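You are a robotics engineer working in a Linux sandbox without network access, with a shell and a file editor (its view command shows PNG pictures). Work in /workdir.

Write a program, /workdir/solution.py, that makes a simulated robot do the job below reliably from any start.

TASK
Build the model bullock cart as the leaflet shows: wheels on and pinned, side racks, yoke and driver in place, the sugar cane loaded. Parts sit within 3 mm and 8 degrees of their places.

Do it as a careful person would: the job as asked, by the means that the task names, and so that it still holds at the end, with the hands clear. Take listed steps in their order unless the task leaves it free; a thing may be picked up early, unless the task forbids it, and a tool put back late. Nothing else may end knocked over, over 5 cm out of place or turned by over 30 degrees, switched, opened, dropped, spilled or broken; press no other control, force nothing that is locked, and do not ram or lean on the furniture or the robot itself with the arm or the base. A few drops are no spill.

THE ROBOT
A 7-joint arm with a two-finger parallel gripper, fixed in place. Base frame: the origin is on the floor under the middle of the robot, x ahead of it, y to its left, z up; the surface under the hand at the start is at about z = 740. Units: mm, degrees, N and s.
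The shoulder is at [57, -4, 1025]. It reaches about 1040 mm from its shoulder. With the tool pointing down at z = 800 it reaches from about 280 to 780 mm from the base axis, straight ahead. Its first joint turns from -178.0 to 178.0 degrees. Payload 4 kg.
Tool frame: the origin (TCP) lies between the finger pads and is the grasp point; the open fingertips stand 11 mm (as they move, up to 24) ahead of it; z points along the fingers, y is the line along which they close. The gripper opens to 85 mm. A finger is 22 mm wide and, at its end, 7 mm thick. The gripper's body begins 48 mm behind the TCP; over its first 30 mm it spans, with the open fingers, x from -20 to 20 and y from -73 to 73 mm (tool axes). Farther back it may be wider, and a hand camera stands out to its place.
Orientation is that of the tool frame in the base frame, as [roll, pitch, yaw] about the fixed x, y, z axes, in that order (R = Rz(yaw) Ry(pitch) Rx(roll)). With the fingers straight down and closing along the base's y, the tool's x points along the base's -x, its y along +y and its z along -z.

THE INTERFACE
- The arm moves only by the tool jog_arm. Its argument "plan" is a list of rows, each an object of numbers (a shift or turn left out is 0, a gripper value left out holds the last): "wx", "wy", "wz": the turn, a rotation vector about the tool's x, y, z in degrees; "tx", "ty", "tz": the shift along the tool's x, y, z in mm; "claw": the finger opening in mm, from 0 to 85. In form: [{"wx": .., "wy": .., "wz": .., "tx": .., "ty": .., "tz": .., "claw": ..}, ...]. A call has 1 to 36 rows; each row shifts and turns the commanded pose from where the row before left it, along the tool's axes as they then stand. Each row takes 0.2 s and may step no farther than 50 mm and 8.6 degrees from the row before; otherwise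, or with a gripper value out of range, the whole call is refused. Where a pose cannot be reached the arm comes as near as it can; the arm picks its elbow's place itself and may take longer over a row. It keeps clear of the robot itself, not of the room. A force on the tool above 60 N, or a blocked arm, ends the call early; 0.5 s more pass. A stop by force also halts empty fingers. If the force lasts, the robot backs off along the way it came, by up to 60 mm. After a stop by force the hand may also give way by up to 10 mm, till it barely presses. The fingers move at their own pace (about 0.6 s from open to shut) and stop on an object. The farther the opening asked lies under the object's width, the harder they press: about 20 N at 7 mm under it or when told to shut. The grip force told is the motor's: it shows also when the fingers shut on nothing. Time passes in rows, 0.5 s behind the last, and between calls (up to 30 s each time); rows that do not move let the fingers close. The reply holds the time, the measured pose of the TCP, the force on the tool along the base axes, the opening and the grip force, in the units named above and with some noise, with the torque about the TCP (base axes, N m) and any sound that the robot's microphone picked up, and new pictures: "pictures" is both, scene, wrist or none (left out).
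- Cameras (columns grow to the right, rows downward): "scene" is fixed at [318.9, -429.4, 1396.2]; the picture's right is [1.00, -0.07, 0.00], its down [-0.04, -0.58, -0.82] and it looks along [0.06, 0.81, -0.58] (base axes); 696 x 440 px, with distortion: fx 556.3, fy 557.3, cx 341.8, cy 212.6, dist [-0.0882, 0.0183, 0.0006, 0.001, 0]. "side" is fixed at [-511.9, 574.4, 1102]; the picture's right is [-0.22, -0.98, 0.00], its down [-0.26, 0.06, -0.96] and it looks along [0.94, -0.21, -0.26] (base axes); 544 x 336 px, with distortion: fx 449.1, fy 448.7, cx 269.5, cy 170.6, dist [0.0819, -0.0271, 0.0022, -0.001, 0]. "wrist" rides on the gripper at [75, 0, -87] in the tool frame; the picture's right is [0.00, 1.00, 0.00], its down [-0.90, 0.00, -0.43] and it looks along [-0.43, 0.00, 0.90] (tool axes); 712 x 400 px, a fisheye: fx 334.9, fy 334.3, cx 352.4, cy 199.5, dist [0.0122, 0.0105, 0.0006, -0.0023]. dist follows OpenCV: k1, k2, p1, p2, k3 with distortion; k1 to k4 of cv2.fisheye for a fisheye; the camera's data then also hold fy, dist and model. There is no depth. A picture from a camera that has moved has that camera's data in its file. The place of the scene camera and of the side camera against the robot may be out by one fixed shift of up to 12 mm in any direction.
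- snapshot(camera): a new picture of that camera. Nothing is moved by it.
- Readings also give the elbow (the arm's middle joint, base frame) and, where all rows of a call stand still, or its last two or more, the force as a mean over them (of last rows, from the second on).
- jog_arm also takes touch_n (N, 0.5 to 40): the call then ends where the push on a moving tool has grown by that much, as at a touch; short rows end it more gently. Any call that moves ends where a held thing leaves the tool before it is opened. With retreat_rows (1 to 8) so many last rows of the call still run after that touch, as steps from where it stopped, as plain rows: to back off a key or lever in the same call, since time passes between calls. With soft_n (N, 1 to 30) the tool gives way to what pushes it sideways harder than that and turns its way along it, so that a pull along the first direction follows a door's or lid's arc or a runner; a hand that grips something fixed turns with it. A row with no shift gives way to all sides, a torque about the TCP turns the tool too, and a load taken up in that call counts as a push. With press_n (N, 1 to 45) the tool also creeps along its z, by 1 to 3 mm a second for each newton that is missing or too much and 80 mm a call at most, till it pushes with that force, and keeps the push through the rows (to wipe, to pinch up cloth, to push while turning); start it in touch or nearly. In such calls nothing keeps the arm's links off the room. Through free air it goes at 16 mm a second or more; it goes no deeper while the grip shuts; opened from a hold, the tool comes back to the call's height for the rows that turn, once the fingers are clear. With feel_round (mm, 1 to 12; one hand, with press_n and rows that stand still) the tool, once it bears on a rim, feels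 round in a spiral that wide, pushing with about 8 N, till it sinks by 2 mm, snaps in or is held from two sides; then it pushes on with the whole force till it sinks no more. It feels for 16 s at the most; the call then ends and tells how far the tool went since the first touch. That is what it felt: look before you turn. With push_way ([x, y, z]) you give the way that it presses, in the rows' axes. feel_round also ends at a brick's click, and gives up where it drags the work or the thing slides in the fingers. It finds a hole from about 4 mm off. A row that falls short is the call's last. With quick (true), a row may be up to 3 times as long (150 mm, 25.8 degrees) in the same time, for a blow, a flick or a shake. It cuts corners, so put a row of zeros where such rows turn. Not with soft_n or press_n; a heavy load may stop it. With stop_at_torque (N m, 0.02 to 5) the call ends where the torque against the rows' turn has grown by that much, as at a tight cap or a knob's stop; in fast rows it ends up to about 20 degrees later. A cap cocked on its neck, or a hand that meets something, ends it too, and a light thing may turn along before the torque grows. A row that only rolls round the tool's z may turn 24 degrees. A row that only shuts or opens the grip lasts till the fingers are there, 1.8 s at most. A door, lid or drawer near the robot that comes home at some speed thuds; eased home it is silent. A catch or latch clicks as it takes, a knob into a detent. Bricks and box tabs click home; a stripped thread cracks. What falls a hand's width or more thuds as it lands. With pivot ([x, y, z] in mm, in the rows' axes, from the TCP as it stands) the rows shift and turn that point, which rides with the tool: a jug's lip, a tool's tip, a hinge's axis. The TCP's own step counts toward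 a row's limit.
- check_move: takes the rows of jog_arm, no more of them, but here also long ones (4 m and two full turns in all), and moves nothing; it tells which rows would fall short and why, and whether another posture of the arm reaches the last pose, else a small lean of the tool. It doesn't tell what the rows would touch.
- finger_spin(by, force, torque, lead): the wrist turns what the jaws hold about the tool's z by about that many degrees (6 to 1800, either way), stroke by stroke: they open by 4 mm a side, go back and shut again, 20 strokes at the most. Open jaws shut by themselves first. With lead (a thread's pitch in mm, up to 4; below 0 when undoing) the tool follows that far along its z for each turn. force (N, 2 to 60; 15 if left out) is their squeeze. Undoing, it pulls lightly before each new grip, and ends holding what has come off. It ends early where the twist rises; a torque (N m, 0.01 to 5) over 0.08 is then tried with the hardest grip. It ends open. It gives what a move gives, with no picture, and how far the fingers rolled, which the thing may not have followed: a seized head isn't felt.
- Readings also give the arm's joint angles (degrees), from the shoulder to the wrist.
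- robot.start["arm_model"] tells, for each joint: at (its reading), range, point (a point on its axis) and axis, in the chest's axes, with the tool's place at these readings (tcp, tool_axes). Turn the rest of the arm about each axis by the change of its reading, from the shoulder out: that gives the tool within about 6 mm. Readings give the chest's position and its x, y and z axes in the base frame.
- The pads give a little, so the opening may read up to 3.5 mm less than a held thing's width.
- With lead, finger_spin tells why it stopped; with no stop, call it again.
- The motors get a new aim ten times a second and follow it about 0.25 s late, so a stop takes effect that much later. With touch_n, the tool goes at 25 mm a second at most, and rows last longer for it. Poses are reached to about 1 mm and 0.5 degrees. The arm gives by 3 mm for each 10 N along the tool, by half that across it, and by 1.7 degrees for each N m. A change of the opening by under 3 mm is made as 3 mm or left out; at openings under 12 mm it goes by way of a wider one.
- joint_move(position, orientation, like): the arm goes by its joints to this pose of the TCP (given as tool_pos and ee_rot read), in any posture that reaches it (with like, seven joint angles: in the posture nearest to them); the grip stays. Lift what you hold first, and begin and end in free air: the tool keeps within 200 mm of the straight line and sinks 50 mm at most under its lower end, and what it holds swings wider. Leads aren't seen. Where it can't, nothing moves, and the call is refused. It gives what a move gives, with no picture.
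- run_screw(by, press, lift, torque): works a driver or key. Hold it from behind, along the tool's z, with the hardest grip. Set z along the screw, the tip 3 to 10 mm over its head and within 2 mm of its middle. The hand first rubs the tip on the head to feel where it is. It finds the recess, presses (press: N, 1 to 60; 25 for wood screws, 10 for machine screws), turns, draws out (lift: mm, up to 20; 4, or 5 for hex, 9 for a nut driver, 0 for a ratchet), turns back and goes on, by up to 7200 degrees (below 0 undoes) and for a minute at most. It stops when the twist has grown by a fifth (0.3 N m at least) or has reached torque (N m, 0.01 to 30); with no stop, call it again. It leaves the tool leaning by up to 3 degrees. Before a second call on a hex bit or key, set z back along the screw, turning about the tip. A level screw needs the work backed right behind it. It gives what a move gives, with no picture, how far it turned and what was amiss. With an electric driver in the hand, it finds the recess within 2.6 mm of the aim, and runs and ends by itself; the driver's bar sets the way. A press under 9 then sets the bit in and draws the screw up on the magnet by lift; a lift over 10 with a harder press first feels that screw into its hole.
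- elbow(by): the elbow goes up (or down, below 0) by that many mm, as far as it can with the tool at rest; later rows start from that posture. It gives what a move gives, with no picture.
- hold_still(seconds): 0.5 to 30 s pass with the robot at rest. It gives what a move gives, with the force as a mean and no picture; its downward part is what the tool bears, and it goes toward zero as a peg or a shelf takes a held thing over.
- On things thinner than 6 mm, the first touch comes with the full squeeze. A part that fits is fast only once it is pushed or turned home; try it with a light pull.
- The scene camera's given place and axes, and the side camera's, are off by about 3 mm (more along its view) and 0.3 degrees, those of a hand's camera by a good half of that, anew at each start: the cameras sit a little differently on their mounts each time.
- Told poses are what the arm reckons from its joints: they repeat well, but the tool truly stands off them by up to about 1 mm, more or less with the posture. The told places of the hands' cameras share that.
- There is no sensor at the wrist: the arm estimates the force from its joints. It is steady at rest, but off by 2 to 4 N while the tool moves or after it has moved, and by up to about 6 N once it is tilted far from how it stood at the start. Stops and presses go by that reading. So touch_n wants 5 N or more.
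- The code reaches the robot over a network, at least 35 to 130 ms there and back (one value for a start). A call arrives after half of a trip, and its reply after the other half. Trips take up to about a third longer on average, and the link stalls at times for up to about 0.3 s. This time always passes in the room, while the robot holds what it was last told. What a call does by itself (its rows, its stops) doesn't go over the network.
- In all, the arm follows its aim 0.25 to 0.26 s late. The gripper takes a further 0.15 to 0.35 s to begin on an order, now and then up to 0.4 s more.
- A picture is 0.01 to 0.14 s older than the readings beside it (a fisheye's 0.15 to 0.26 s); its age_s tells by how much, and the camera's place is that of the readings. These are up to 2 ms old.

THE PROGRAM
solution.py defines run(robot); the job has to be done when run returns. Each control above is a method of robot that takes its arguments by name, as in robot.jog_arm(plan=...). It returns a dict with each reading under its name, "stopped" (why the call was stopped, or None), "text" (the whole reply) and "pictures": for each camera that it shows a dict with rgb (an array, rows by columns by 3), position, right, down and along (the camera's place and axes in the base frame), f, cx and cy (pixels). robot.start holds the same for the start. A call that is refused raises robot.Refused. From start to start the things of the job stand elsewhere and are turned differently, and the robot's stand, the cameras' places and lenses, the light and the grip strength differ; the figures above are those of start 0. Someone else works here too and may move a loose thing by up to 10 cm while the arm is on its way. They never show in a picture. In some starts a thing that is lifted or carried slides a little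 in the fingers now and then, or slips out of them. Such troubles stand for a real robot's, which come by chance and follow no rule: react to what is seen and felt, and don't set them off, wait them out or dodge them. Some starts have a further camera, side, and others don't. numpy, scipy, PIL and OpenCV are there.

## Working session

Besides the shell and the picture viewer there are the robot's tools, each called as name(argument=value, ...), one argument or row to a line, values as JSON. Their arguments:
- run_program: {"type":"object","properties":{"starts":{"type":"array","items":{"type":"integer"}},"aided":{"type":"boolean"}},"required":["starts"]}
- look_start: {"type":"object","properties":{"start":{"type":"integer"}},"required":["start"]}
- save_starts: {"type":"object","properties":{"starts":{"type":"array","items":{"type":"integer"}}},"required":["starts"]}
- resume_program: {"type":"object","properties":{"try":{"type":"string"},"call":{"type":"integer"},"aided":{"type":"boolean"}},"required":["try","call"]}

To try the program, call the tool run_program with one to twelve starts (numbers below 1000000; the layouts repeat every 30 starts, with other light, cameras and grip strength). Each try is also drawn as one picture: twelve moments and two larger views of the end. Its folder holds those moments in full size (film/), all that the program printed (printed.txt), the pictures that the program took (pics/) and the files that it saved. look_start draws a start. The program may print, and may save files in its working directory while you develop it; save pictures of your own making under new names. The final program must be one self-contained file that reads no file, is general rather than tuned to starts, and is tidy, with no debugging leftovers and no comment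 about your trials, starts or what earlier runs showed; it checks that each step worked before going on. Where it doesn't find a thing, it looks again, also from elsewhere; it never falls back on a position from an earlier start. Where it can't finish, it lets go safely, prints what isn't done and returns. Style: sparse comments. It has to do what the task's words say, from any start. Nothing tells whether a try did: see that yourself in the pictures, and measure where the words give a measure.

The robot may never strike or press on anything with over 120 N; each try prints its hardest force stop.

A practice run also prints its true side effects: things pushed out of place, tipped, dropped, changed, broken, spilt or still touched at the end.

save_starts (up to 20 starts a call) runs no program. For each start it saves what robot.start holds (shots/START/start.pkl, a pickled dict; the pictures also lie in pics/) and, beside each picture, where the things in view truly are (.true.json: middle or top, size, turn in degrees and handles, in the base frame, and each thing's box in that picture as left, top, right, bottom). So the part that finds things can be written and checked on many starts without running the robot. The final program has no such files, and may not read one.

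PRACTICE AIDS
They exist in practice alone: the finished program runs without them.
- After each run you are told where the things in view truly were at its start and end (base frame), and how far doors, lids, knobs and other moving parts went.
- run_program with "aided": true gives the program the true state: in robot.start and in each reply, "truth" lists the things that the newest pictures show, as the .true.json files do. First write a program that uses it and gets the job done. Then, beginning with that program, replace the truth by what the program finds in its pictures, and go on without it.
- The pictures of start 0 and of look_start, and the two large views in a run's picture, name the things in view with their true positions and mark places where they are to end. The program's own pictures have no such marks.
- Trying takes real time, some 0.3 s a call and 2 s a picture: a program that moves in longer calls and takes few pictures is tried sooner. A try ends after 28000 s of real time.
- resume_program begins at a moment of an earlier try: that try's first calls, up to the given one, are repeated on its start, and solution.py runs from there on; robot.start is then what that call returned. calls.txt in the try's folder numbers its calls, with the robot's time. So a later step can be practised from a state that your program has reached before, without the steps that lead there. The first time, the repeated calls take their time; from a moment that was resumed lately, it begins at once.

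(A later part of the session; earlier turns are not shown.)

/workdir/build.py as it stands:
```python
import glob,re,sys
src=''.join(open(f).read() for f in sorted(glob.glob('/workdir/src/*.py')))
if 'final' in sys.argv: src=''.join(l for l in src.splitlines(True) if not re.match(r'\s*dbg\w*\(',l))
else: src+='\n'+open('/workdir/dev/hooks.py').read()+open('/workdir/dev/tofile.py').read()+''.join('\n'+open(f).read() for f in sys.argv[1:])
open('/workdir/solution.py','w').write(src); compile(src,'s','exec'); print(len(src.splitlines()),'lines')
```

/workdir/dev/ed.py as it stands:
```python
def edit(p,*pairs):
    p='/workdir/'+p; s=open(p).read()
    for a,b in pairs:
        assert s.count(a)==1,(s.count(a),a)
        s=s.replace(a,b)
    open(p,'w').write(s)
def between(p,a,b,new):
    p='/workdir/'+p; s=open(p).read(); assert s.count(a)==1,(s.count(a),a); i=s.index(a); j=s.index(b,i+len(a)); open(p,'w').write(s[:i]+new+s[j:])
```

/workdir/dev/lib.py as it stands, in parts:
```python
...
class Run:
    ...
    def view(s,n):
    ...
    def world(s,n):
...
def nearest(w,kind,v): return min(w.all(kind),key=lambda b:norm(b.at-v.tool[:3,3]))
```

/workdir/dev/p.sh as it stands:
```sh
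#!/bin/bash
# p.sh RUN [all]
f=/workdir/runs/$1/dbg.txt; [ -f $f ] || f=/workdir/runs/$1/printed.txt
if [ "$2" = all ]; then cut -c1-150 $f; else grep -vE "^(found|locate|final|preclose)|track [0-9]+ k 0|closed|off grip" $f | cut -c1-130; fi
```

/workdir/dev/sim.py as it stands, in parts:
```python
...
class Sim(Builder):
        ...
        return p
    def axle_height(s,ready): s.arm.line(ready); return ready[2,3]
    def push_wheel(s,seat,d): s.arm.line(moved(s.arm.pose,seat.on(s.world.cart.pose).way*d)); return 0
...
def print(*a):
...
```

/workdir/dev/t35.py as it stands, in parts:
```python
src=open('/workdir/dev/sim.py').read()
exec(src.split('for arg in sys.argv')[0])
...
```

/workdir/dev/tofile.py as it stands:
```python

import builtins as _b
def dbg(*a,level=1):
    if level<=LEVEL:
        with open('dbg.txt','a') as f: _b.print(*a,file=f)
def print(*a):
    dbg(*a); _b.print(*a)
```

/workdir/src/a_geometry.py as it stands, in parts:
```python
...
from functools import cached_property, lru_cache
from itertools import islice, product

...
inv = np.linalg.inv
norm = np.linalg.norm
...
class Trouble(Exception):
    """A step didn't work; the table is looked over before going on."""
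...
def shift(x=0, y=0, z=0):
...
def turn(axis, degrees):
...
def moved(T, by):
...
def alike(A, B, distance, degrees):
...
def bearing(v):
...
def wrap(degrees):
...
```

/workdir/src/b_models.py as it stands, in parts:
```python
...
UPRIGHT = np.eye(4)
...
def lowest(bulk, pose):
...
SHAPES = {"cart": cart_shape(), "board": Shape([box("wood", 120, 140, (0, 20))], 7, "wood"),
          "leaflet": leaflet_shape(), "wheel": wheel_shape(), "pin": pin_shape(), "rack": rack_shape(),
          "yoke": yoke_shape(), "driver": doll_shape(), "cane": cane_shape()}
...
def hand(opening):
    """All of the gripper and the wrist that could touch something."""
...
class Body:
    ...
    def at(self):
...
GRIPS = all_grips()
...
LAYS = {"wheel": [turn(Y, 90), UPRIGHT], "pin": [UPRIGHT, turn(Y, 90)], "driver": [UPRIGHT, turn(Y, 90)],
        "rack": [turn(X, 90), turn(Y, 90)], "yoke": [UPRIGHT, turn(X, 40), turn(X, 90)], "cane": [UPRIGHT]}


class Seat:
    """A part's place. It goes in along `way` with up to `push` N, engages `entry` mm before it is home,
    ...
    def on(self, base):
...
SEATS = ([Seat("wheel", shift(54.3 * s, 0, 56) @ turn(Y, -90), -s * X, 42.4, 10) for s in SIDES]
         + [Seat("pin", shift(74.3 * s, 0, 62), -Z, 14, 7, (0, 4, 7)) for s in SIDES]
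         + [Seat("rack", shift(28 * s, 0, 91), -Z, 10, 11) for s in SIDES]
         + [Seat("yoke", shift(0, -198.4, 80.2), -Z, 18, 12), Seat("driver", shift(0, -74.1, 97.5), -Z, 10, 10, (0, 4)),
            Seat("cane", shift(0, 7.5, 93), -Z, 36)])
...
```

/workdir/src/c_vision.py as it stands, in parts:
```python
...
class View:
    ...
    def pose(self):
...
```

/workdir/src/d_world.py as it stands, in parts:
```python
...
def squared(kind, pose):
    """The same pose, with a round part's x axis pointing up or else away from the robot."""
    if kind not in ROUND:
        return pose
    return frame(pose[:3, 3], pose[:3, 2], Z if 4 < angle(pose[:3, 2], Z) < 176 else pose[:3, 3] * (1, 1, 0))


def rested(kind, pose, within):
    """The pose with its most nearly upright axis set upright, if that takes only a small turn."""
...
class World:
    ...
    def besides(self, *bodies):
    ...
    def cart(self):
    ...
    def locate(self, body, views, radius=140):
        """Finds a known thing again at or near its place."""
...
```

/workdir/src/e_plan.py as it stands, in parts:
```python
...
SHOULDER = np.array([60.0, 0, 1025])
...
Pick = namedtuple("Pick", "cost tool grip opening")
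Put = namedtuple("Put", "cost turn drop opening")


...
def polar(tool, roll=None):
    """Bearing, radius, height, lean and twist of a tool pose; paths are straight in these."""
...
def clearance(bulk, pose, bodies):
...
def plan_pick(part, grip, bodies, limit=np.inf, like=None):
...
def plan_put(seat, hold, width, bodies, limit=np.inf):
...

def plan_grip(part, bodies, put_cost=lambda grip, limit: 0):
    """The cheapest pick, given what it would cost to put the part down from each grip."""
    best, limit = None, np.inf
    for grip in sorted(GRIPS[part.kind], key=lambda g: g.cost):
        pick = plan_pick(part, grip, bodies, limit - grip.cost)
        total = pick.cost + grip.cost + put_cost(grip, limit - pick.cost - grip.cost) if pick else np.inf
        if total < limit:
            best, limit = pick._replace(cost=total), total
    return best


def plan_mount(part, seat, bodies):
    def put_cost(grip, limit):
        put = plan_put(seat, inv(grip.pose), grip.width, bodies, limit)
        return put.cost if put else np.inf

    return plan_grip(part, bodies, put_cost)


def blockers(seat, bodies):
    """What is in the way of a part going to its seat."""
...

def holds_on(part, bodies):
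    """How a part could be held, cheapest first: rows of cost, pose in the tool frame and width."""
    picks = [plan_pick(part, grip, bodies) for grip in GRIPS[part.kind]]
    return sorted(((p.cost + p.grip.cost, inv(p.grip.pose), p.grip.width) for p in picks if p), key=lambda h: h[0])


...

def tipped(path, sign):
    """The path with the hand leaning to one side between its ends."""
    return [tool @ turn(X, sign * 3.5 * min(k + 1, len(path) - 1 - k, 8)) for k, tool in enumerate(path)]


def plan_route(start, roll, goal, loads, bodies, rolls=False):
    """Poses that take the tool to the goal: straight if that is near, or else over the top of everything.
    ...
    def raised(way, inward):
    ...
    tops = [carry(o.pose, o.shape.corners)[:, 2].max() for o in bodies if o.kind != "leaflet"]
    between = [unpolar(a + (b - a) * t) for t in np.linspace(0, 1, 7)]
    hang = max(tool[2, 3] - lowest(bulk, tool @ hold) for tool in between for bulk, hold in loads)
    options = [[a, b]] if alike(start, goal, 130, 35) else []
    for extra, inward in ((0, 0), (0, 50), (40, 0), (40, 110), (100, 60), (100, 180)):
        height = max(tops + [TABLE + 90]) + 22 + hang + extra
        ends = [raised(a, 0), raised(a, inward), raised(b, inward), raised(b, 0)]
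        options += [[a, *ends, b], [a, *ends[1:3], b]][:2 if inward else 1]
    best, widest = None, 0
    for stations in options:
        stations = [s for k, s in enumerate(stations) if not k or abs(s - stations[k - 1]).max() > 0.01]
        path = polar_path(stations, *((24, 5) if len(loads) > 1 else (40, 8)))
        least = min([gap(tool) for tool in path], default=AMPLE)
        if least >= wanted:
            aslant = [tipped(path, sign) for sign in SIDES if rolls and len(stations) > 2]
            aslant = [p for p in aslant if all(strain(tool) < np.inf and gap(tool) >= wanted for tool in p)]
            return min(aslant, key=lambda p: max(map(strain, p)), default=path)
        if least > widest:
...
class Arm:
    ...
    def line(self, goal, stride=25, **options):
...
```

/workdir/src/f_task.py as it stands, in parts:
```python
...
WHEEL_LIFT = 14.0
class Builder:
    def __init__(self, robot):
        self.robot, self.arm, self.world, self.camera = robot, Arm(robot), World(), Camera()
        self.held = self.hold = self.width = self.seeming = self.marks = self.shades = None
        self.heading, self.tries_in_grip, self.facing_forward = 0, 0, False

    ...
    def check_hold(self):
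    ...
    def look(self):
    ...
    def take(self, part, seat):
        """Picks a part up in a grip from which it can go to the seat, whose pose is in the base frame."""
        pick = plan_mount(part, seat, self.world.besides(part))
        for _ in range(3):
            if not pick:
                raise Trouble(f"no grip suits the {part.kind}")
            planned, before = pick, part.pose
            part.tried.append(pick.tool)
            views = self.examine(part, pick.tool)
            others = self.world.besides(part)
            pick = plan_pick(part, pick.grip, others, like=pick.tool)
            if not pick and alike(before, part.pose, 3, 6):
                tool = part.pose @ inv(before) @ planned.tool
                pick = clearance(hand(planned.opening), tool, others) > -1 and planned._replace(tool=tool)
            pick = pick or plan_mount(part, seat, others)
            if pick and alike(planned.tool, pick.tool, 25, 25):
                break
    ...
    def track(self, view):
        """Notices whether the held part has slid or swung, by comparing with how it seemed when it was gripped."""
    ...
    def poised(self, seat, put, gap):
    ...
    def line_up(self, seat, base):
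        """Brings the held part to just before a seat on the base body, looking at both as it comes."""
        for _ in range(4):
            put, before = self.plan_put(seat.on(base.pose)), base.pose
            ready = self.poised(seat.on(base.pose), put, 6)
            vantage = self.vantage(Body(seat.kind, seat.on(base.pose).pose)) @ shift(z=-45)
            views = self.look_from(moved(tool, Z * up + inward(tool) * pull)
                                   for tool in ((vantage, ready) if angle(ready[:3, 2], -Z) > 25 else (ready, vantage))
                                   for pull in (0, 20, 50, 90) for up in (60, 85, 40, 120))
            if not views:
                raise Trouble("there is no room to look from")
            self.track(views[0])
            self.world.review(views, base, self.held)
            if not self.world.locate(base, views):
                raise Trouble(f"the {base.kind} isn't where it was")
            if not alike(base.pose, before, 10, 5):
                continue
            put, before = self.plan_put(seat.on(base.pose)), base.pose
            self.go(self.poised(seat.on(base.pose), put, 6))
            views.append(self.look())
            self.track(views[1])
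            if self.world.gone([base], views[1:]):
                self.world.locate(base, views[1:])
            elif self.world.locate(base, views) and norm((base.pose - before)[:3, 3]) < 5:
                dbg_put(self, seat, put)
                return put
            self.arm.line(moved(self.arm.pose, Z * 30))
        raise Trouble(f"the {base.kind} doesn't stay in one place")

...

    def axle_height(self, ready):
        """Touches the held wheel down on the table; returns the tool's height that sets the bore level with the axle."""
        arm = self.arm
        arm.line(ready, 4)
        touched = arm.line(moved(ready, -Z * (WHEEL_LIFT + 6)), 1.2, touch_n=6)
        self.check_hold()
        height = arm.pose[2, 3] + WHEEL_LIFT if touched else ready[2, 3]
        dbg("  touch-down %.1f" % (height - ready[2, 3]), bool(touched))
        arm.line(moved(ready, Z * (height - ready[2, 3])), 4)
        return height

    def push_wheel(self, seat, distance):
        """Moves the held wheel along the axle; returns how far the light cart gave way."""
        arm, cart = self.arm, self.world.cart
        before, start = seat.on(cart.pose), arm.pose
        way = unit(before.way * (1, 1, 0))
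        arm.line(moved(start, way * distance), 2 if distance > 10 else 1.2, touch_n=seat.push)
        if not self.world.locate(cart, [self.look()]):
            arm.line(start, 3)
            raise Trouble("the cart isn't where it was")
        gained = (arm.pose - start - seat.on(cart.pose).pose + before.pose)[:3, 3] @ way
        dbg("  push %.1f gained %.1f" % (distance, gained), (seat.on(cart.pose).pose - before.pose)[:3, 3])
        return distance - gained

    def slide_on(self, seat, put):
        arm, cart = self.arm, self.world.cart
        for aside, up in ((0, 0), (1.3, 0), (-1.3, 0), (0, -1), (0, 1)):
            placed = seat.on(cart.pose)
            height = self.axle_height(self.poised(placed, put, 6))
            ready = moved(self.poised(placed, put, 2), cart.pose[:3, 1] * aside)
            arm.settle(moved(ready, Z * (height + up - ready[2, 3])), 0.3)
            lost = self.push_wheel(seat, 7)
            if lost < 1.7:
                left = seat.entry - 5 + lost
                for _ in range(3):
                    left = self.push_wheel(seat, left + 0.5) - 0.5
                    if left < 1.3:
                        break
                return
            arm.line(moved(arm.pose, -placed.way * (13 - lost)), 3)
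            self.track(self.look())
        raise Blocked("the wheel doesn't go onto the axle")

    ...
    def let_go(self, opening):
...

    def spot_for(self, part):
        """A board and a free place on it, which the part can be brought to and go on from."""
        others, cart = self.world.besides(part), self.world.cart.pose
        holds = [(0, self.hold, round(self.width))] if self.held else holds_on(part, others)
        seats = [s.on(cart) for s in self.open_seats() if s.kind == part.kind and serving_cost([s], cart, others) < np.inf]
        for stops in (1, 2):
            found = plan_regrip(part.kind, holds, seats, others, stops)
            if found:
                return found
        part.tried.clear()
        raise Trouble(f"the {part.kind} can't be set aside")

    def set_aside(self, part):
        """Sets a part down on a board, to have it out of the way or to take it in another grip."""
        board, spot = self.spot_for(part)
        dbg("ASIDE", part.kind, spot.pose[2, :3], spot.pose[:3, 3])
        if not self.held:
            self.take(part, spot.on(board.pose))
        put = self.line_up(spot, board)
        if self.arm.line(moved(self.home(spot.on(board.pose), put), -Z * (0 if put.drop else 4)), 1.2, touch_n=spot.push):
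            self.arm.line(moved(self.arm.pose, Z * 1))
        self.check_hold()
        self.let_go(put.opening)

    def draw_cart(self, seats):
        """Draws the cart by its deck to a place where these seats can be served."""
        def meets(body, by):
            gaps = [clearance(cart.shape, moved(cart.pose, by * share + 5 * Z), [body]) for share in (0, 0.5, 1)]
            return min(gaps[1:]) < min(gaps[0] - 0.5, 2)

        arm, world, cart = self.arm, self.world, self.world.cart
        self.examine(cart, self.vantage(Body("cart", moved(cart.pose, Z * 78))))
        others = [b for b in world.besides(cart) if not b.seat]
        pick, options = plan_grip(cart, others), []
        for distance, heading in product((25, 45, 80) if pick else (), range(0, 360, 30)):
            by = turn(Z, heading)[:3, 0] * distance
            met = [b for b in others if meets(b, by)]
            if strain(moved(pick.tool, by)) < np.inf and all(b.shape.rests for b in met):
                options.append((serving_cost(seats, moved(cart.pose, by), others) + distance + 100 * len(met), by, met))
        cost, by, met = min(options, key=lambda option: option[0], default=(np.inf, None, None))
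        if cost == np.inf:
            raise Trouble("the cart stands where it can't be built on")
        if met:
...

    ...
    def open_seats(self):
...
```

View /workdir/pics/m.png

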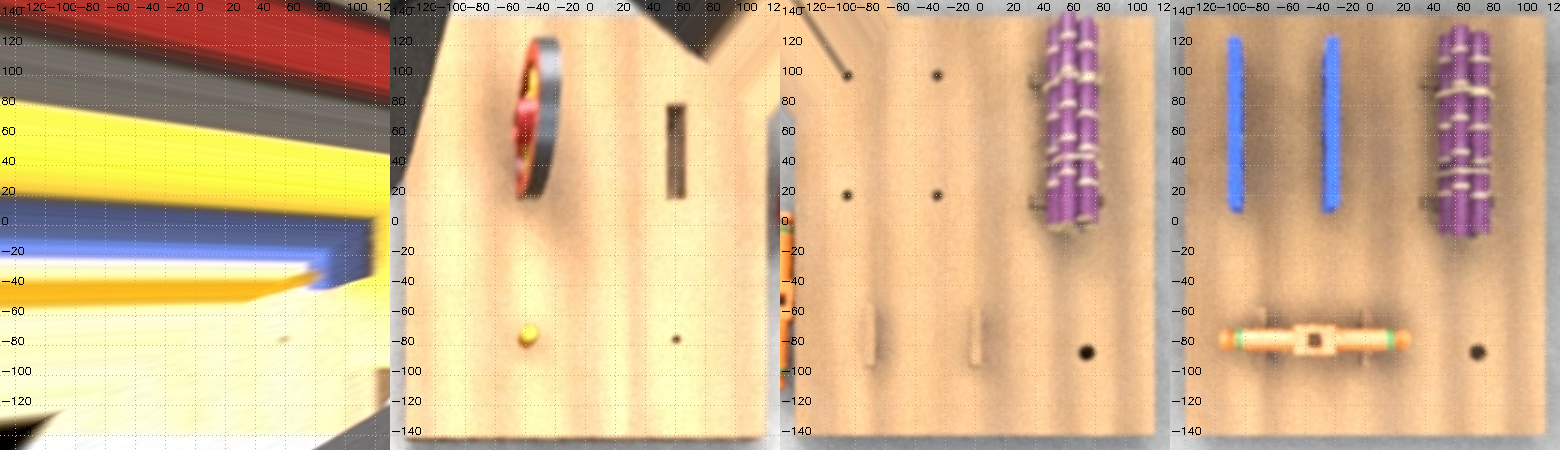

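```bash
cd /workdir; export OMP_NUM_THREADS=1 OPENBLAS_NUM_THREADS=1; cp -r src /tmp/src_017; python - <<'E'
exec(open('/workdir/dev/ed.py').read())
between('src/e_plan.py','def holds_on(part, bodies):','def tipped','''def holds_on(part, bodies, grips=None):
    """How a part could be held, cheapest first: rows of cost, pose in the tool frame and width."""
    picks = [plan_pick(part, grip, bodies) for grip in grips or GRIPS[part.kind]]
    return sorted(((p.cost + p.grip.cost, inv(p.grip.pose), p.grip.width) for p in picks if p), key=lambda h: h[0])


def spots(kind, bodies):
    """Free places on the boards to set a part down at."""
    shape = SHAPES[kind]
    for board, (rank, (x, y)), lay, yaw in product([b for b in bodies if b.kind == "board"], enumerate(BARE_PLACES),
                                                   LAYS[kind], range(0, 360, 30)):
        seat = Seat(kind, shift(x, y, 20 - lowest(shape, lay)) @ turn(Z, yaw) @ lay, -Z, 4, drops=(0, 5))
        placed, others = seat.on(board.pose), [b for b in bodies if b is not board]
        if clearance(shape, moved(placed.pose, Z * 20), others) > 15 and not blockers(placed, bodies):
            crowd = sum(norm(b.at - board.at) < 170 for b in others)
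            yield Spot(2 * rank + 3 * crowd, board, seat, Body(kind, rested(kind, placed.pose, 44)))


def within_reach(spots, holds, bodies, slack):
    """The spots that can be served from these holds, by total cost, up to `slack` above the cheapest."""
    found, limit = [], np.inf
    for spot in sorted(spots, key=lambda spot: spot.cost):
        least = limit
        for cost, hold, width in holds:
            put = plan_put(spot.seat.on(spot.board.pose), hold, width, bodies, least - spot.cost - cost)
            least = spot.cost + cost + put.cost if put else least
        if least < limit:
            found.append(spot._replace(cost=least))
            limit = min(limit, least + slack)
    return sorted(found, key=lambda spot: spot.cost)


def plan_regrip(kind, holds, seats, bodies, used):
    """Where to set a part down so that it can go to one of the seats from there, or after one more such stop."""
    free = [spot._replace(cost=spot.cost + 25 * sum(alike(spot.part.pose, pose, 15, 15) for pose in used))
            for spot in spots(kind, bodies)]
    grips = [g for g in GRIPS[kind] if any(plan_put(seat, inv(g.pose), g.width, bodies) for seat in seats)]
    last = [spot._replace(cost=spot.cost + cost) for spot in free
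            for cost, *_ in (holds_on(spot.part, bodies, grips)[:1] if grips else [(0,)])]
    direct = within_reach(last, holds, bodies, 0)
    return next(iter(direct or (spot for spot in within_reach(free, holds, bodies, 40)[:20]
                                if within_reach(last, holds_on(spot.part, bodies), bodies, 0))), None)


''')
edit('src/e_plan.py',('Put = namedtuple("Put", "cost turn drop opening")','Put = namedtuple("Put", "cost turn drop opening")\nSpot = namedtuple("Spot", "cost board seat part")'))
edit('src/b_models.py',('''"cane": [UPRIGHT]}

''','''"cane": [UPRIGHT]}
BARE_PLACES = ((0, -15), (-65, -20), (65, -30), (5, 70), (35, -110))

'''))
edit('src/d_world.py',('''    """The same pose, with a round part's x axis pointing up or else away from the robot."""
''','''    """The same pose, with a round part's x axis pointing up or else away from the robot, like a board's y axis."""
    if kind == "board" and pose[:3, 1] @ pose[:3, 3] < 0:
        return pose @ turn(Z, 180)
'''))
edit('src/a_geometry.py',('import islice, product','import product'))
between('src/f_task.py','    def spot_for(self, part):','    def draw_cart','''    def set_aside(self, part):
        """Sets a part down on a board, to have it out of the way or to take it in another grip."""
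        others = self.world.besides(part)
        holds = [(0, self.hold, round(self.width))] if self.held else holds_on(part, others)
        seats = [s.on(self.world.cart.pose) for s in self.open_seats() if s.kind == part.kind]
        spot = plan_regrip(part.kind, holds, seats, others, self.used_spots)
        if not spot:
            part.tried.clear()
            raise Trouble(f"the {part.kind} can't be set aside")
        dbg("ASIDE", part.kind, spot.seat.pose[2, :3], spot.seat.pose[:3, 3])
        if not self.held:
            self.take(part, spot.seat.on(spot.board.pose))
        self.used_spots.append(spot.part.pose)
        put = self.line_up(spot.seat, spot.board)
        home = self.home(spot.seat.on(spot.board.pose), put)
        if self.arm.line(moved(home, -Z * (0 if put.drop else 4)), 1.2, touch_n=spot.seat.push):
            self.arm.line(moved(self.arm.pose, Z * 1))
        self.check_hold()
        self.let_go(put.opening)

''')
edit('src/f_task.py',('self.heading, self.tries_in_grip, self.facing_forward = 0, 0, False','self.heading, self.tries_in_grip, self.facing_forward, self.used_spots = 0, 0, False, []'))
E
cat > /tmp/a.py <<'E'
exec(open('/workdir/dev/lib.py').read())
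LEVEL=0
for name,ns in (('017_start160',(119,120)),('017_start160',(130,131)),('017_start172',(65,66)),('017_start172',(76,77)),('017_start172',(92,93)),('017_start172',(115,116)),('017_start152',(73,74)),('017_start166',(73,74)),('017_start169',(70,71))):
    r=Run(name); V=[r.view(n) for n in ns]; w=r.world(ns[-1]); b=nearest(w,'rack',V[-1]); w.locate(b,V); O=w.besides(b)
    for o in O: o.pose=squared(o.kind,o.pose)
    seats=[s.on(w.cart.pose) for s in SEATS if s.kind=='rack' and not any(o.seat is s for o in w.bodies)]
    H=holds_on(b,O); print(name,ns,len(H),end=' ')
    t0=time.time(); f=plan_regrip('rack',H,seats,O,[])
    if f:
        P=f.part.pose; m=plan_mount(Body('rack',P),seats[0],O)
        print(P[:3,3].round(),'cost %.0f'%f.cost,'top dir vs outward',round(wrap(bearing(P[:3,2])-bearing(P[:3,3]-SHOULDER))),m and round(m.cost),'%.1fs'%(time.time()-t0))
    else: print(None,'%.1fs'%(time.time()-t0))
E
python /tmp/a.py
```

```text
017_start160 (119, 120) 6 [107. 609. 764.] cost 95 top dir vs outward 173 None 16.1s
017_start160 (130, 131) 8 [458. 243. 812.] cost 148 top dir vs outward -125 84 2.3s
017_start172 (65, 66) 4 [211. 572. 813.] cost 109 top dir vs outward -150 None 11.5s
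017_start172 (76, 77) 12 [624. 150. 813.] cost 141 top dir vs outward 130 79 1.9s
017_start172 (92, 93) 10 [163. 615. 811.] cost 130 top dir vs outward 115 78 1.7s
017_start172 (115, 116) 8 [624. 151. 811.] cost 141 top dir vs outward 130 79 1.8s
017_start152 (73, 74) 2 [175. 609. 766.] cost 99 top dir vs outward -154 None 7.0s
017_start166 (73, 74) 9 [149. 675. 812.] cost 158 top dir vs outward -125 84 1.6s
017_start169 (70, 71) 2 [143. 635. 765.] cost 101 top dir vs outward 112 None 6.3s
```

```bash
cd /workdir; dev/p.sh 017_start160 all | grep -vE "^(found|locate (cart|board))" | sed -n 1,100p | cut -c1-140
```

```text
locate wheel 6,7 [120.1 684.7 787.8] 0.28 0.77 0.72 0.96 err [ 0.1  0.7 -0.2] tilt 90/1
PICK wheel call 16 t 127 grip 0 open 28 slope 0 roll -36 cost 4
preclose wheel 6,7,8 [120.2 684.7 788.2] 0.39 0.77 0.73 0.96 err [0.2 0.7 0.2] tilt 90/1
  closed 11.9
  off grip [-0.3  0.3 -0.6 -0.3 -0.   0.2]
  seeming 9 0.96 [ 0.4 -0.1  0.2  0.  -0.   0.3]
  track 10 k 0 1.98/1.98 [ 0. -0.  0.  0.  0. -0.] err [-0.3  0.9  0.1] tilt 90/1
  track 11 k 0 2.10/2.10 [ 0. -0.  0.  0.  0. -0.] err [0.  1.  0.1] tilt 90/1
  track 12 k 0 2.10/2.10 [-0.  -0.  -0.  -0.  -0.  -0.1] err [0.7 0.8 0.8] tilt 90/1
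PUT wheel call 32 drop 0 open 24 slope 0 roll -14 cost 13
  touch-down -0.4 True
  push 7.0 gained 7.2 [-0.  -0.3 -0.3]
  push 37.7 gained 37.7 [ 0.1 -0.  -0.1]
locate wheel 15,16 [351.  526.9 796.2] 0.23 0.72 0.59 0.92 err [0.  0.9 1.2] tilt 90/3
  seated? wheel [ 0.1 -0.1 -0.3] 0.2
locate wheel 17,18 [161.6 346.4 754.9] 0.51 0.96 0.78 0.87 err [-0.4  0.4 -0.1] tilt 12/102
locate wheel 19,20 [161.7 346.3 754.9] 0.50 0.96 0.80 0.85 err [-0.3  0.3 -0.1] tilt 12/102
ASIDE wheel [-1.  0.  0.] [ 0.  0. 62.]
locate wheel 21,22 [162.1 346.2 754.1] 0.43 0.96 0.72 0.92 err [ 0.1  0.2 -0.9] tilt 12/102
PICK wheel call 62 t 257 grip 6 open 39 slope 52 roll -1 cost 25
preclose wheel 21,22,23 [160.2 346.8 755.2] 0.57 0.91 0.66 0.70 err [-3.8  0.8  0.2] tilt 12/102
  closed 23.2
  off grip [ 3.1  1.3 -1.5  0.2  1.1 -0.2]
  seeming 24 0.89 [-3.4  0.3  4.5  0.3 -1.   0.4]
  track 25 k 0 2.04/2.04 [ 0.1 -0.1 -0.2  0.1  0.7 -0.1] err [-5.7  2.1  0.9] tilt 11/101
Trying again: there is no free way for the hand
ASIDE wheel [-1.  0.  0.] [ 0.  0. 62.]
  track 29 k 2 0.61/0.49 [ -6.5   0.    3.7   0.  -20.7  -0. ] err [ 1.5  1.7 -1.2] tilt 46/68
  track 30 k 13 0.74/0.62 [-6.8 -0.   8.8  0.  -1.9 -0. ] err [ 0.9 -1.4 -1.7] tilt 90/60
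PUT wheel call 85 drop 0 open 35 slope 46 roll 82 cost 22
locate wheel 31,32 [140.3 626.2 773.2] 0.54 0.95 0.92 0.86 err [0.3 1.2 1.2] tilt 0/90
Trying again: no grip suits the wheel
locate wheel 36,37 [139.3 625.4 773. ] 0.52 0.80 0.74 0.87 err [-0.7  0.4  1. ] tilt 1/90
locate wheel 38,39 [139.2 625.4 773. ] 0.53 0.95 0.88 0.83 err [-0.8  0.4  1. ] tilt 0/90
ASIDE wheel [-1.  0.  0.] [ 0.  0. 62.]
locate wheel 40,41 [139.3 625.2 772. ] 0.43 0.73 0.61 0.88 err [-0.7  0.2 -0. ] tilt 0/90
PICK wheel call 111 t 420 grip 6 open 39 slope 45 roll 56 cost 19
preclose wheel 40,41,42 [138.2 624.9 772.7] 0.58 0.77 0.63 0.69 err [-2.8  0.9  0.7] tilt 1/90
  closed 23.5
  off grip [ 1.6 -0.6  0.7  0.   1.1 -0. ]
  seeming 43 0.80 [-1.7  0.2  2.7 -0.1 -0.4 -0.3]
  track 44 k 0 2.15/2.15 [ 0.   0.   0.  -0.1  0.   0.1] err [-3.4  0.1  1.1] tilt 1/90
  track 45 k 0 1.83/1.83 [-0.1 -0.  -0.  -0.  -0.1  0.1] err [-1.   1.1  2.8] tilt 46/110
  track 46 k 0 1.66/1.66 [-0.1  0.   0.1  0.  -0.3 -0. ] err [0.8 0.5 3.5] tilt 90/103
PUT wheel call 127 drop 0 open 36 slope 46 roll 83 cost 21
locate wheel 47,48 [117.7 620.1 800.9] 0.29 0.79 0.74 0.95 err [ 0.7  0.1 -1.1] tilt 90/101
PICK wheel call 136 t 507 grip 0 open 28 slope 0 roll -35 cost 4
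preclose wheel 47,48,49 [117.6 620.1 801.1] 0.40 0.79 0.74 0.95 err [ 0.6  0.1 -0.9] tilt 90/101
  closed 11.9
  off grip [-0.3  0.3  0.3 -0.  -0.   0.1]
  seeming 50 0.97 [-0.3 -0.   0.1 -0.1 -0.1  0.2]
  track 51 k 0 2.13/2.13 [ 0.1 -0.   0.  -0.   0.1 -0. ] err [ 0.1  0.6 -0.2] tilt 90/101
  track 52 k 3 2.02/1.88 [-0.  -0.   2.9  0.   0.  -0.2] err [0.7 0.4 1.6] tilt 90/102
  SLID
  track 53 k 0 1.98/1.98 [-0.1  0.  -0.  -0.  -0.1 -0.1] err [ 1.   0.3 -0.7] tilt 90/101
PUT wheel call 151 drop 0 open 24 slope 0 roll 2 cost 9
  touch-down 0.0 False
  push 7.0 gained 6.6 [-0.9  1.4 -0.7]
  push 38.3 gained 16.4 [-14.9  14.1   0.3]
  push 21.9 gained 0.5 [-17.   13.9   0.1]
  push 21.4 gained 0.3 [-15.9  12.7  -0. ]
locate wheel 58,59 [396.1 479.2 795.8] 0.24 0.74 0.57 0.89 err [0.1 0.2 0.8] tilt 90/99
  seated? wheel [20.5  0.2 -0.1] 0.5
Trying again: the wheel doesn't sit right
locate wheel 63,64 [396.1 479.3 795.1] 0.28 0.74 0.56 0.95 err [0.1 0.3 0.1] tilt 90/99
PICK wheel call 182 t 679 grip 0 open 28 slope 0 roll -3 cost 5
preclose wheel 63,64,65 [396.  479.  794.8] 0.39 0.77 0.62 0.95 err [-0.  -0.  -0.2] tilt 90/99
  closed 11.9
  off grip [-0.3  0.3  0.4 -0.1  0.  -0.3]
  seeming 66 0.91 [ 0.3 -0.2 -0.2  0.1 -0.   0.3]
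  track 67 k 0 2.06/2.06 [ 0.  -0.   0.   0.   0.  -0.1] err [-0.1  0.2 -0.8] tilt 90/99
  track 68 k 0 2.10/2.10 [ 0.  -0.   0.   0.   0.  -0.2] err [-0.   0.7 -1.1] tilt 90/99
  track 69 k 0 1.98/1.98 [ 0.  -0.   0.   0.   0.  -0.1] err [ 0.5  0.5 -0.5] tilt 90/99
PUT wheel call 195 drop 0 open 24 slope 0 roll 1 cost 12
  touch-down -0.5 True
  push 7.0 gained 7.2 [0.3 0.2 0.1]
  push 37.7 gained 37.6 [-0.3 -0.  -0.3]
locate wheel 72,73 [379.4 493.3 796.1] 0.25 0.74 0.54 0.88 err [0.4 1.3 1.1] tilt 90/99
  seated? wheel [-1.5  0.2 -0.2] 0.2
locate pin 74,75 [353.7 294.  754.9] 0.36 0.93 0.93 0.97 err [ 0.7 -0.   0.9] tilt 0/0
PICK pin call 217 t 798 grip 1 open 28 slope 0 roll -96 cost 5
preclose pin 74,75,76 [353.6 294.  754.5] 0.54 0.93 0.93 0.99 err [0.6 0.  0.5] tilt 0/0
  closed 11.6
  off grip [-0.3 -0.2 -0.3  0.4 -0.4 -0. ]
  seeming 77 0.87 [-0.2 -0.1  0.2  0.6 -0.2  0.1]
  track 78 k 0 2.14/2.14 [-0.  0. -0.  0. -0.  0.] err [ 0.4 -0.5  1.1] tilt 1/0
  track 79 k 0 1.96/1.96 [-0.  0.  0.  0. -0.  0.] err [-0.7  0.7  0.5] tilt 0/1
  track 80 k 0 1.75/1.75 [-0.  0. -0. -0. -0.  0.] err [-0.4  0.6  0.7] tilt 0/1
PUT pin call 238 drop 0 open 24 slope 1 roll 78 cost 24
  peck [0. 0.] left 0.7 [-0.   0.8] False
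locate pin 81,82 [395.7 479.8 802.1] 0.35 0.65 0.40 0.93 err [-0.3 -0.2  0.1] tilt 1/7
  seated? pin [-0.1  1.  -0.3] 1.2
locate pin 83,84 [ 37.7 590.  760.2] 0.32 0.94 0.89 0.98 err [0.7 1.  0.2] tilt 0/0
PICK pin call 254 t 908 grip 1 open 28 slope 0 roll -36 cost 15
preclose pin 83,84,85 [ 37.6 589.9 759.6] 0.49 0.94 0.88 0.99 err [ 0.6  0.9 -0.4] tilt 0/0
  closed 11.9
  off grip [-0.5  0.5 -0.2 -0.1  0.2 -0. ]
  seeming 86 1.00 [-0.2  0.1  0.4 -0.4  0.3  0.1]
  track 87 k 0 2.26/2.26 [-0.1 -0.  -0.   0.  -0.  -0. ] err [ 0.5 -0.  -0.4] tilt 0/1
  track 88 k 0 2.00/2.00 [-0.1 -0.  -0.   0.  -0.  -0. ] err [ 0.1 -0.4  0.3] tilt 0/0
```

```bash
cd /workdir; export OMP_NUM_THREADS=1 OPENBLAS_NUM_THREADS=1; cat > /tmp/a.py <<'E'
exec(open('/workdir/dev/lib.py').read())
LEVEL=0
r=Run('017_start160'); e=r.log[24]; w=r.world(25); O=w.besides(w.held); T=e['tool']; goal=r.log[28]['tool']
loads=[(hand(round(e['opening'])),UPRIGHT),(w.held.shape,e['hold'])]
print(polar(T),polar(goal),[r.log[k]['tool'][:3,3] for k in range(24,30)])
print([(o.kind,o.at.round()) for o in O])
for b,h in loads: print([round(clearance(b,T@h,[o]),1) for o in O])
a,b=polar(T),polar(goal)
for n in (25,26,27,28):
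    try: p=plan_route(r.log[n-1]['tool'],None,goal,loads,O); print(n,len(p),min(clearance(b,t@h,O) for t in p for b,h in loads))
    except Trouble as t: print(n,t)
E
python /tmp/a.py; sed -n 62,74p runs/017_start160/calls.txt
```

```text
[ 75.  355.6 804.5 -50.9  -8.1  86.2] [ 84.9 623.  908.2   0.   -0.1 135.1] [array([152.2, 343.4, 804.5]), array([269.8, 363.7, 969.9]), array([168.5, 404.9, 970.7]), array([ 60.3, 420.2, 970. ]), array([115.4, 620.5, 908.2]), array([139.5, 600.4, 817.8])]
[('cart', array([389., 489., 740.])), ('board', array([116., 620., 741.])), ('board', array([524., 224., 740.])), ('leaflet', array([476., 527., 740.])), ('cane', array([604., 236., 780.])), ('rack', array([536., 287., 773.])), ('rack', array([486., 320., 772.])), ('wheel', array([351., 527., 796.])), ('yoke', array([453., 180., 774.])), ('driver', array([335., 171., 769.])), ('pin', array([ 36., 589., 761.])), ('pin', array([352., 295., 753.]))]
[np.float64(0.4), 20.0, 20.0, 20.0, 20.0, 20.0, 20.0, 20.0, 20.0, 20.0, 20.0, 20.0]
[np.float64(-4.2), 20.0, 20.0, 20.0, 20.0, 20.0, 20.0, 20.0, 20.0, 20.0, 20.0, 20.0]
25 there is no free way for the hand
26 19 20.0
27 16 20.0
28 15 20.0
62 135.1 s jog_arm
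63 138.0 s jog_arm
64 139.2 s jog_arm
65 141.8 s jog_arm
66 142.6 s jog_arm
67 143.4 s jog_arm
68 144.2 s jog_arm
69 145.0 s jog_arm
70 146.1 s jog_arm
71 148.5 s jog_arm
72 149.5 s jog_arm
73 151.7 s jog_arm
74 152.7 s jog_arm
```

```bash
cd /workdir; export OMP_NUM_THREADS=1 OPENBLAS_NUM_THREADS=1; python - <<'E'
exec(open('/workdir/dev/ed.py').read())
edit('src/e_plan.py',('''    best, widest = None, 0
''','''    for sidestep in ((4, 0), (-4, 0), (0, 25), (0, -25)):
        first = a + (*sidestep, 8, 0, 0, 0)
        options.append([a, first, raised(first, 0), raised(b, 0), b])
    best, widest = None, 0
'''))
between('src/f_task.py','    def axle_height','    def push_wheel','''    def axle_height(self, seat, put):
        """Touches the held wheel down on the table; returns the tool's height that sets the bore level with the axle."""
        arm = self.arm
        for _ in range(3):
            ready = self.poised(seat, put, 6)
            arm.line(ready, 4)
            touched = arm.line(moved(ready, -Z * (WHEEL_LIFT + 6)), 1.2, touch_n=6)
            self.check_hold()
            height = arm.pose[2, 3] + WHEEL_LIFT
            dbg("  touch-down %.1f" % (height - ready[2, 3]), bool(touched))
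            arm.line(moved(ready, Z * (height - ready[2, 3] if touched else 0)), 4)
            if touched:
                return height
            self.track(self.look())
        return self.poised(seat, put, 6)[2, 3]

''')
edit('src/f_task.py',('height = self.axle_height(self.poised(placed, put, 6))','height = self.axle_height(placed, put)'),
('''                for _ in range(3):
                    left = self.push_wheel(seat, left + 0.5) - 0.5
                    if left < 1.3:
                        break
                return
''','''                while left > 1.3 and lost < 0.3 * left + 1.7:
                    distance = min(left + 0.5, 21)
                    lost = self.push_wheel(seat, distance)
                    left += lost - distance
                return
'''))
edit('dev/sim.py',("def axle_height(s,ready): s.arm.line(ready); return ready[2,3]","def axle_height(s,seat,put): ready=s.poised(seat,put,6); s.arm.line(ready); return ready[2,3]"))
E
grep -n "def slide_on" -A22 src/f_task.py; grep -h "push " runs/01[56]*/dbg.txt | awk '{print $2,$4}' | sort -n | tr '\n' ';'
```

```text
332:    def slide_on(self, seat, put):
333-        arm, cart = self.arm, self.world.cart
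334-        for aside, up in ((0, 0), (1.3, 0), (-1.3, 0), (0, -1), (0, 1)):
335-            placed = seat.on(cart.pose)
336-            height = self.axle_height(placed, put)
337-            ready = moved(self.poised(placed, put, 2), cart.pose[:3, 1] * aside)
338-            arm.settle(moved(ready, Z * (height + up - ready[2, 3])), 0.3)
339-            lost = self.push_wheel(seat, 7)
340-            if lost < 1.7:
341-                left = seat.entry - 5 + lost
342-                while left > 1.3 and lost < 0.3 * left + 1.7:
343-                    distance = min(left + 0.5, 21)
344-                    lost = self.push_wheel(seat, distance)
345-                    left += lost - distance
346-                return
347-            arm.line(moved(arm.pose, -placed.way * (13 - lost)), 3)
348-            self.track(self.look())
349-        raise Blocked("the wheel doesn't go onto the axle")
350-
351-    def open_and_leave(self, opening):
352-        arm = self.arm
353-        arm.claw(opening)
354-        arm.line(arm.pose @ shift(z=-35), 7)
4.9 3.0;7.0 6.3;7.0 6.4;7.0 6.6;7.0 6.6;7.0 6.6;7.0 6.7;7.0 6.8;7.0 6.8;7.0 6.8;7.0 6.9;7.0 7.0;7.0 7.1;7.0 7.1;7.0 7.1;7.0 7.2;7.0 7.2;7.0 7.3;7.0 7.4;7.0 7.5;7.0 7.6;7.0 7.6;7.0 7.7;7.0 8.2;8.0 3.1;36.7 35.6;37.2 37.6;37.3 37.6;37.3 37.8;37.4 36.8;37.5 38.0;37.6 37.5;37.7 37.2;37.7 37.5;37.8 37.6;37.8 38.2;37.8 38.3;37.9 38.1;38.0 37.7;38.1 37.1;38.1 37.2;38.1 37.4;38.2 38.1;38.3 30.3;38.3 37.6;38.3 38.0;38.5 38.2;38.6 38.6;
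```

```bash
cd /workdir; export OMP_NUM_THREADS=1 OPENBLAS_NUM_THREADS=1; python - <<'E'
exec(open('/workdir/dev/ed.py').read())
edit('src/f_task.py',('''                while left > 1.3 and lost < 0.3 * left + 1.7:
                    distance = min(left + 0.5, 21)
                    lost = self.push_wheel(seat, distance)
                    left += lost - distance
                return
''','''                for _ in range(4):
                    distance = min(left + 0.5, 21)
                    gave = self.push_wheel(seat, distance)
                    left, lost = left - distance + gave, lost + gave
                    if left < 1.3 or lost > 14:
                        break
                return
'''))
E
python build.py; (for i in $(seq 0 29); do echo $i:1; done) | T=200 timeout 570 xargs -P2 -n1 python dev/sim.py 2>&1 | cut -c1-260
```

```text
1972 lines
1:1 ok 27s pics 76 unreach 0  | MOVED driver [48.0, 38.0]
0:1 ok 28s pics 76 unreach 0  | MOVED cart [-46.0, 25.0]
2:1 ok 27s pics 76 unreach 0  | MOVED cart [-4.0, -53.0]
3:1 ok 40s pics 86 unreach 0  | MOVED cart [51.0, -21.0]; ASIDE cane[0,0,1]
5:1 ok 27s pics 76 unreach 0  | MOVED driver [18.0, 73.0]
6:1 ok 31s pics 76 unreach 8  | MOVED wheel [-8.0, 73.0]; driver:g7/44°/+16
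7:1 ok 32s pics 86 unreach 0  | MOVED pin [22.0, 67.0]; ASIDE wheel[-1,0,0]; wheel:g8/35°/+16
8:1 ok 33s pics 76 unreach 0  | MOVED pin [10.0, 67.0]; driver:g2/65°/+16
4:1 ok 150s pics 96 unreach 0  | MOVED wheel [-31.0, 47.0]; ASIDE wheel[-1,0,0]; wheel:g8/32°/+16; ASIDE pin[0,0,1]; pin:g9/31°/+16; driver:g8/46°/+5
9:1 ok 28s pics 76 unreach 0  | MOVED cart [49.0, 28.0]
10:1 ok 38s pics 86 unreach 0  | MOVED driver [39.0, -64.0]; ASIDE wheel[-1,0,0]; wheel:g6/51°/+16
11:1 ok 31s pics 76 unreach 4  | MOVED cart [-16.0, 74.0]; driver:g13/31°/+16; put driver d0 c66
13:1 ok 55s pics 88 unreach 0  | MOVED cart [-15.0, 55.0]; pin:g4/31°/+16; put pin d4 c61; DRAW [-13. -22.   0.]; ASIDE cane[0,0,1]
12:1 ok 126s pics 98 unreach 0  | MOVED cart [-47.0, 46.0]; ASIDE pin[0,0,1]; pin:g4/31°/+16; ASIDE wheel[-1,0,0]; wheel:g8/42°/+16; pin:g4/31°/+16; DRAW [-39. -23.   0.]
14:1 ok 77s pics 86 unreach 0  | MOVED pin [-80.0, -30.0]; ASIDE driver[0,0,1]; pin:g4/31°/+16
15:1 ok 34s pics 86 unreach 6  | MOVED cart [-16.0, -54.0]; ASIDE wheel[-1,0,0]; wheel:g4/31°/+16
16:1 ok 28s pics 78 unreach 0  | MOVED cart [48.0, 18.0]; DRAW [-22.  12.   0.]
17:1 ok 35s pics 86 unreach 0  | MOVED wheel [-8.0, -68.0]; pin:g4/31°/+16; ASIDE cane[0,0,1]
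19:1 ok 26s pics 76 unreach 0  | MOVED wheel [45.0, 64.0]
18:1 ok 124s pics 86 unreach 0  | MOVED driver [52.0, 66.0]; pin:g4/31°/+16; ASIDE driver[-1,0,0]; driver:g19/0°/+16; driver:g2/65°/+16
```

```bash
cd /workdir; export OMP_NUM_THREADS=1 OPENBLAS_NUM_THREADS=1; python - <<'E'
exec(open('/workdir/dev/ed.py').read())
edit('src/e_plan.py',('''def plan_grip(part, bodies, put_cost=lambda grip, limit: 0):''','''def plan_grip(part, grips, bodies, put_cost=lambda grip, limit: 0):'''),
('sorted(GRIPS[part.kind], key=lambda g: g.cost)','sorted(grips, key=lambda g: g.cost)'),
('return plan_grip(part, bodies, put_cost)','return plan_grip(part, GRIPS[part.kind], bodies, put_cost)'),
('def holds_on(part, bodies, grips=None):','def holds_on(part, bodies):'),('for grip in grips or GRIPS[part.kind]]','for grip in GRIPS[part.kind]]'),
('''    last = [spot._replace(cost=spot.cost + cost) for spot in free
            for cost, *_ in (holds_on(spot.part, bodies, grips)[:1] if grips else [(0,)])]
''','''    picks = [plan_grip(spot.part, grips, bodies) for spot in free]
    last = [spot._replace(cost=spot.cost + pick.cost) for spot, pick in zip(free, picks) if pick] if grips else free
'''))
edit('src/f_task.py',('plan_grip(cart, others)','plan_grip(cart, GRIPS["cart"], others)'))
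E
python build.py; (for i in 4 12 18 $(seq 20 29); do echo $i:1; done) | T=200 timeout 570 xargs -P2 -n1 python dev/sim.py 2>&1 | cut -c1-260
```

```text
1972 lines
4:1 ok 60s pics 96 unreach 0  | MOVED wheel [-31.0, 47.0]; ASIDE wheel[-1,0,0]; wheel:g8/32°/+16; ASIDE pin[0,0,1]; pin:g9/31°/+16; driver:g8/46°/+5
12:1 ok 70s pics 98 unreach 0  | MOVED cart [-47.0, 46.0]; ASIDE pin[0,0,1]; pin:g4/31°/+16; ASIDE wheel[-1,0,0]; wheel:g8/42°/+16; pin:g4/31°/+16; DRAW [-39. -23.   0.]
18:1 ok 61s pics 86 unreach 0  | MOVED driver [52.0, 66.0]; pin:g4/31°/+16; ASIDE driver[-1,0,0]; driver:g19/0°/+16; driver:g2/65°/+16
20:1 ok 65s pics 86 unreach 0  | MOVED wheel [-19.0, -75.0]; pin:g4/31°/+16; ASIDE driver[-1,0,0]; driver:g18/0°/+16; driver:g7/44°/+16
22:1 ok 28s pics 76 unreach 0  | MOVED cart [4.0, -82.0]
21:1 ok 47s pics 106 unreach 6  | MOVED wheel [7.0, 63.0]; ASIDE wheel[-1,0,0]; wheel:g5/31°/+16; ASIDE wheel[-1,0,0]; wheel:g4/32°/+16; ASIDE cane[0,0,1]
23:1 ok 27s pics 76 unreach 0  | MOVED wheel [-12.0, -58.0]
24:1 ok 27s pics 76 unreach 0  | MOVED pin [-23.0, 97.0]
26:1 ok 25s pics 76 unreach 0  | MOVED cart [32.0, -45.0]; pin:g5/31°/+16
25:1 ok 31s pics 86 unreach 0  | MOVED cart [-54.0, 15.0]; pin:g5/31°/+5; ASIDE cane[0,0,1]
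27:1 ok 33s pics 76 unreach 0  | MOVED cart [58.0, -25.0]
28:1 ok 48s pics 96 unreach 0  | MOVED driver [24.0, 61.0]; ASIDE wheel[-1,0,0]; wheel:g7/44°/+16; driver:g2/24°/+16; ASIDE cane[0,0,1]
29:1 ok 29s pics 76 unreach 0  | MOVED cart [43.0, -30.0]
```

```bash
cd /workdir; export OMP_NUM_THREADS=1 OPENBLAS_NUM_THREADS=1; cp -r src /tmp/src_018; (for k in wheel pin driver rack; do for i in $(seq 0 3 29); do echo "DROP=$k T=300 python dev/sim.py $i:2"; done; done | nice -n 19 xargs -P1 -I{} sh -c "{}" > /tmp/simdrop.txt 2>&1 &)
```

```text
(no output)
```

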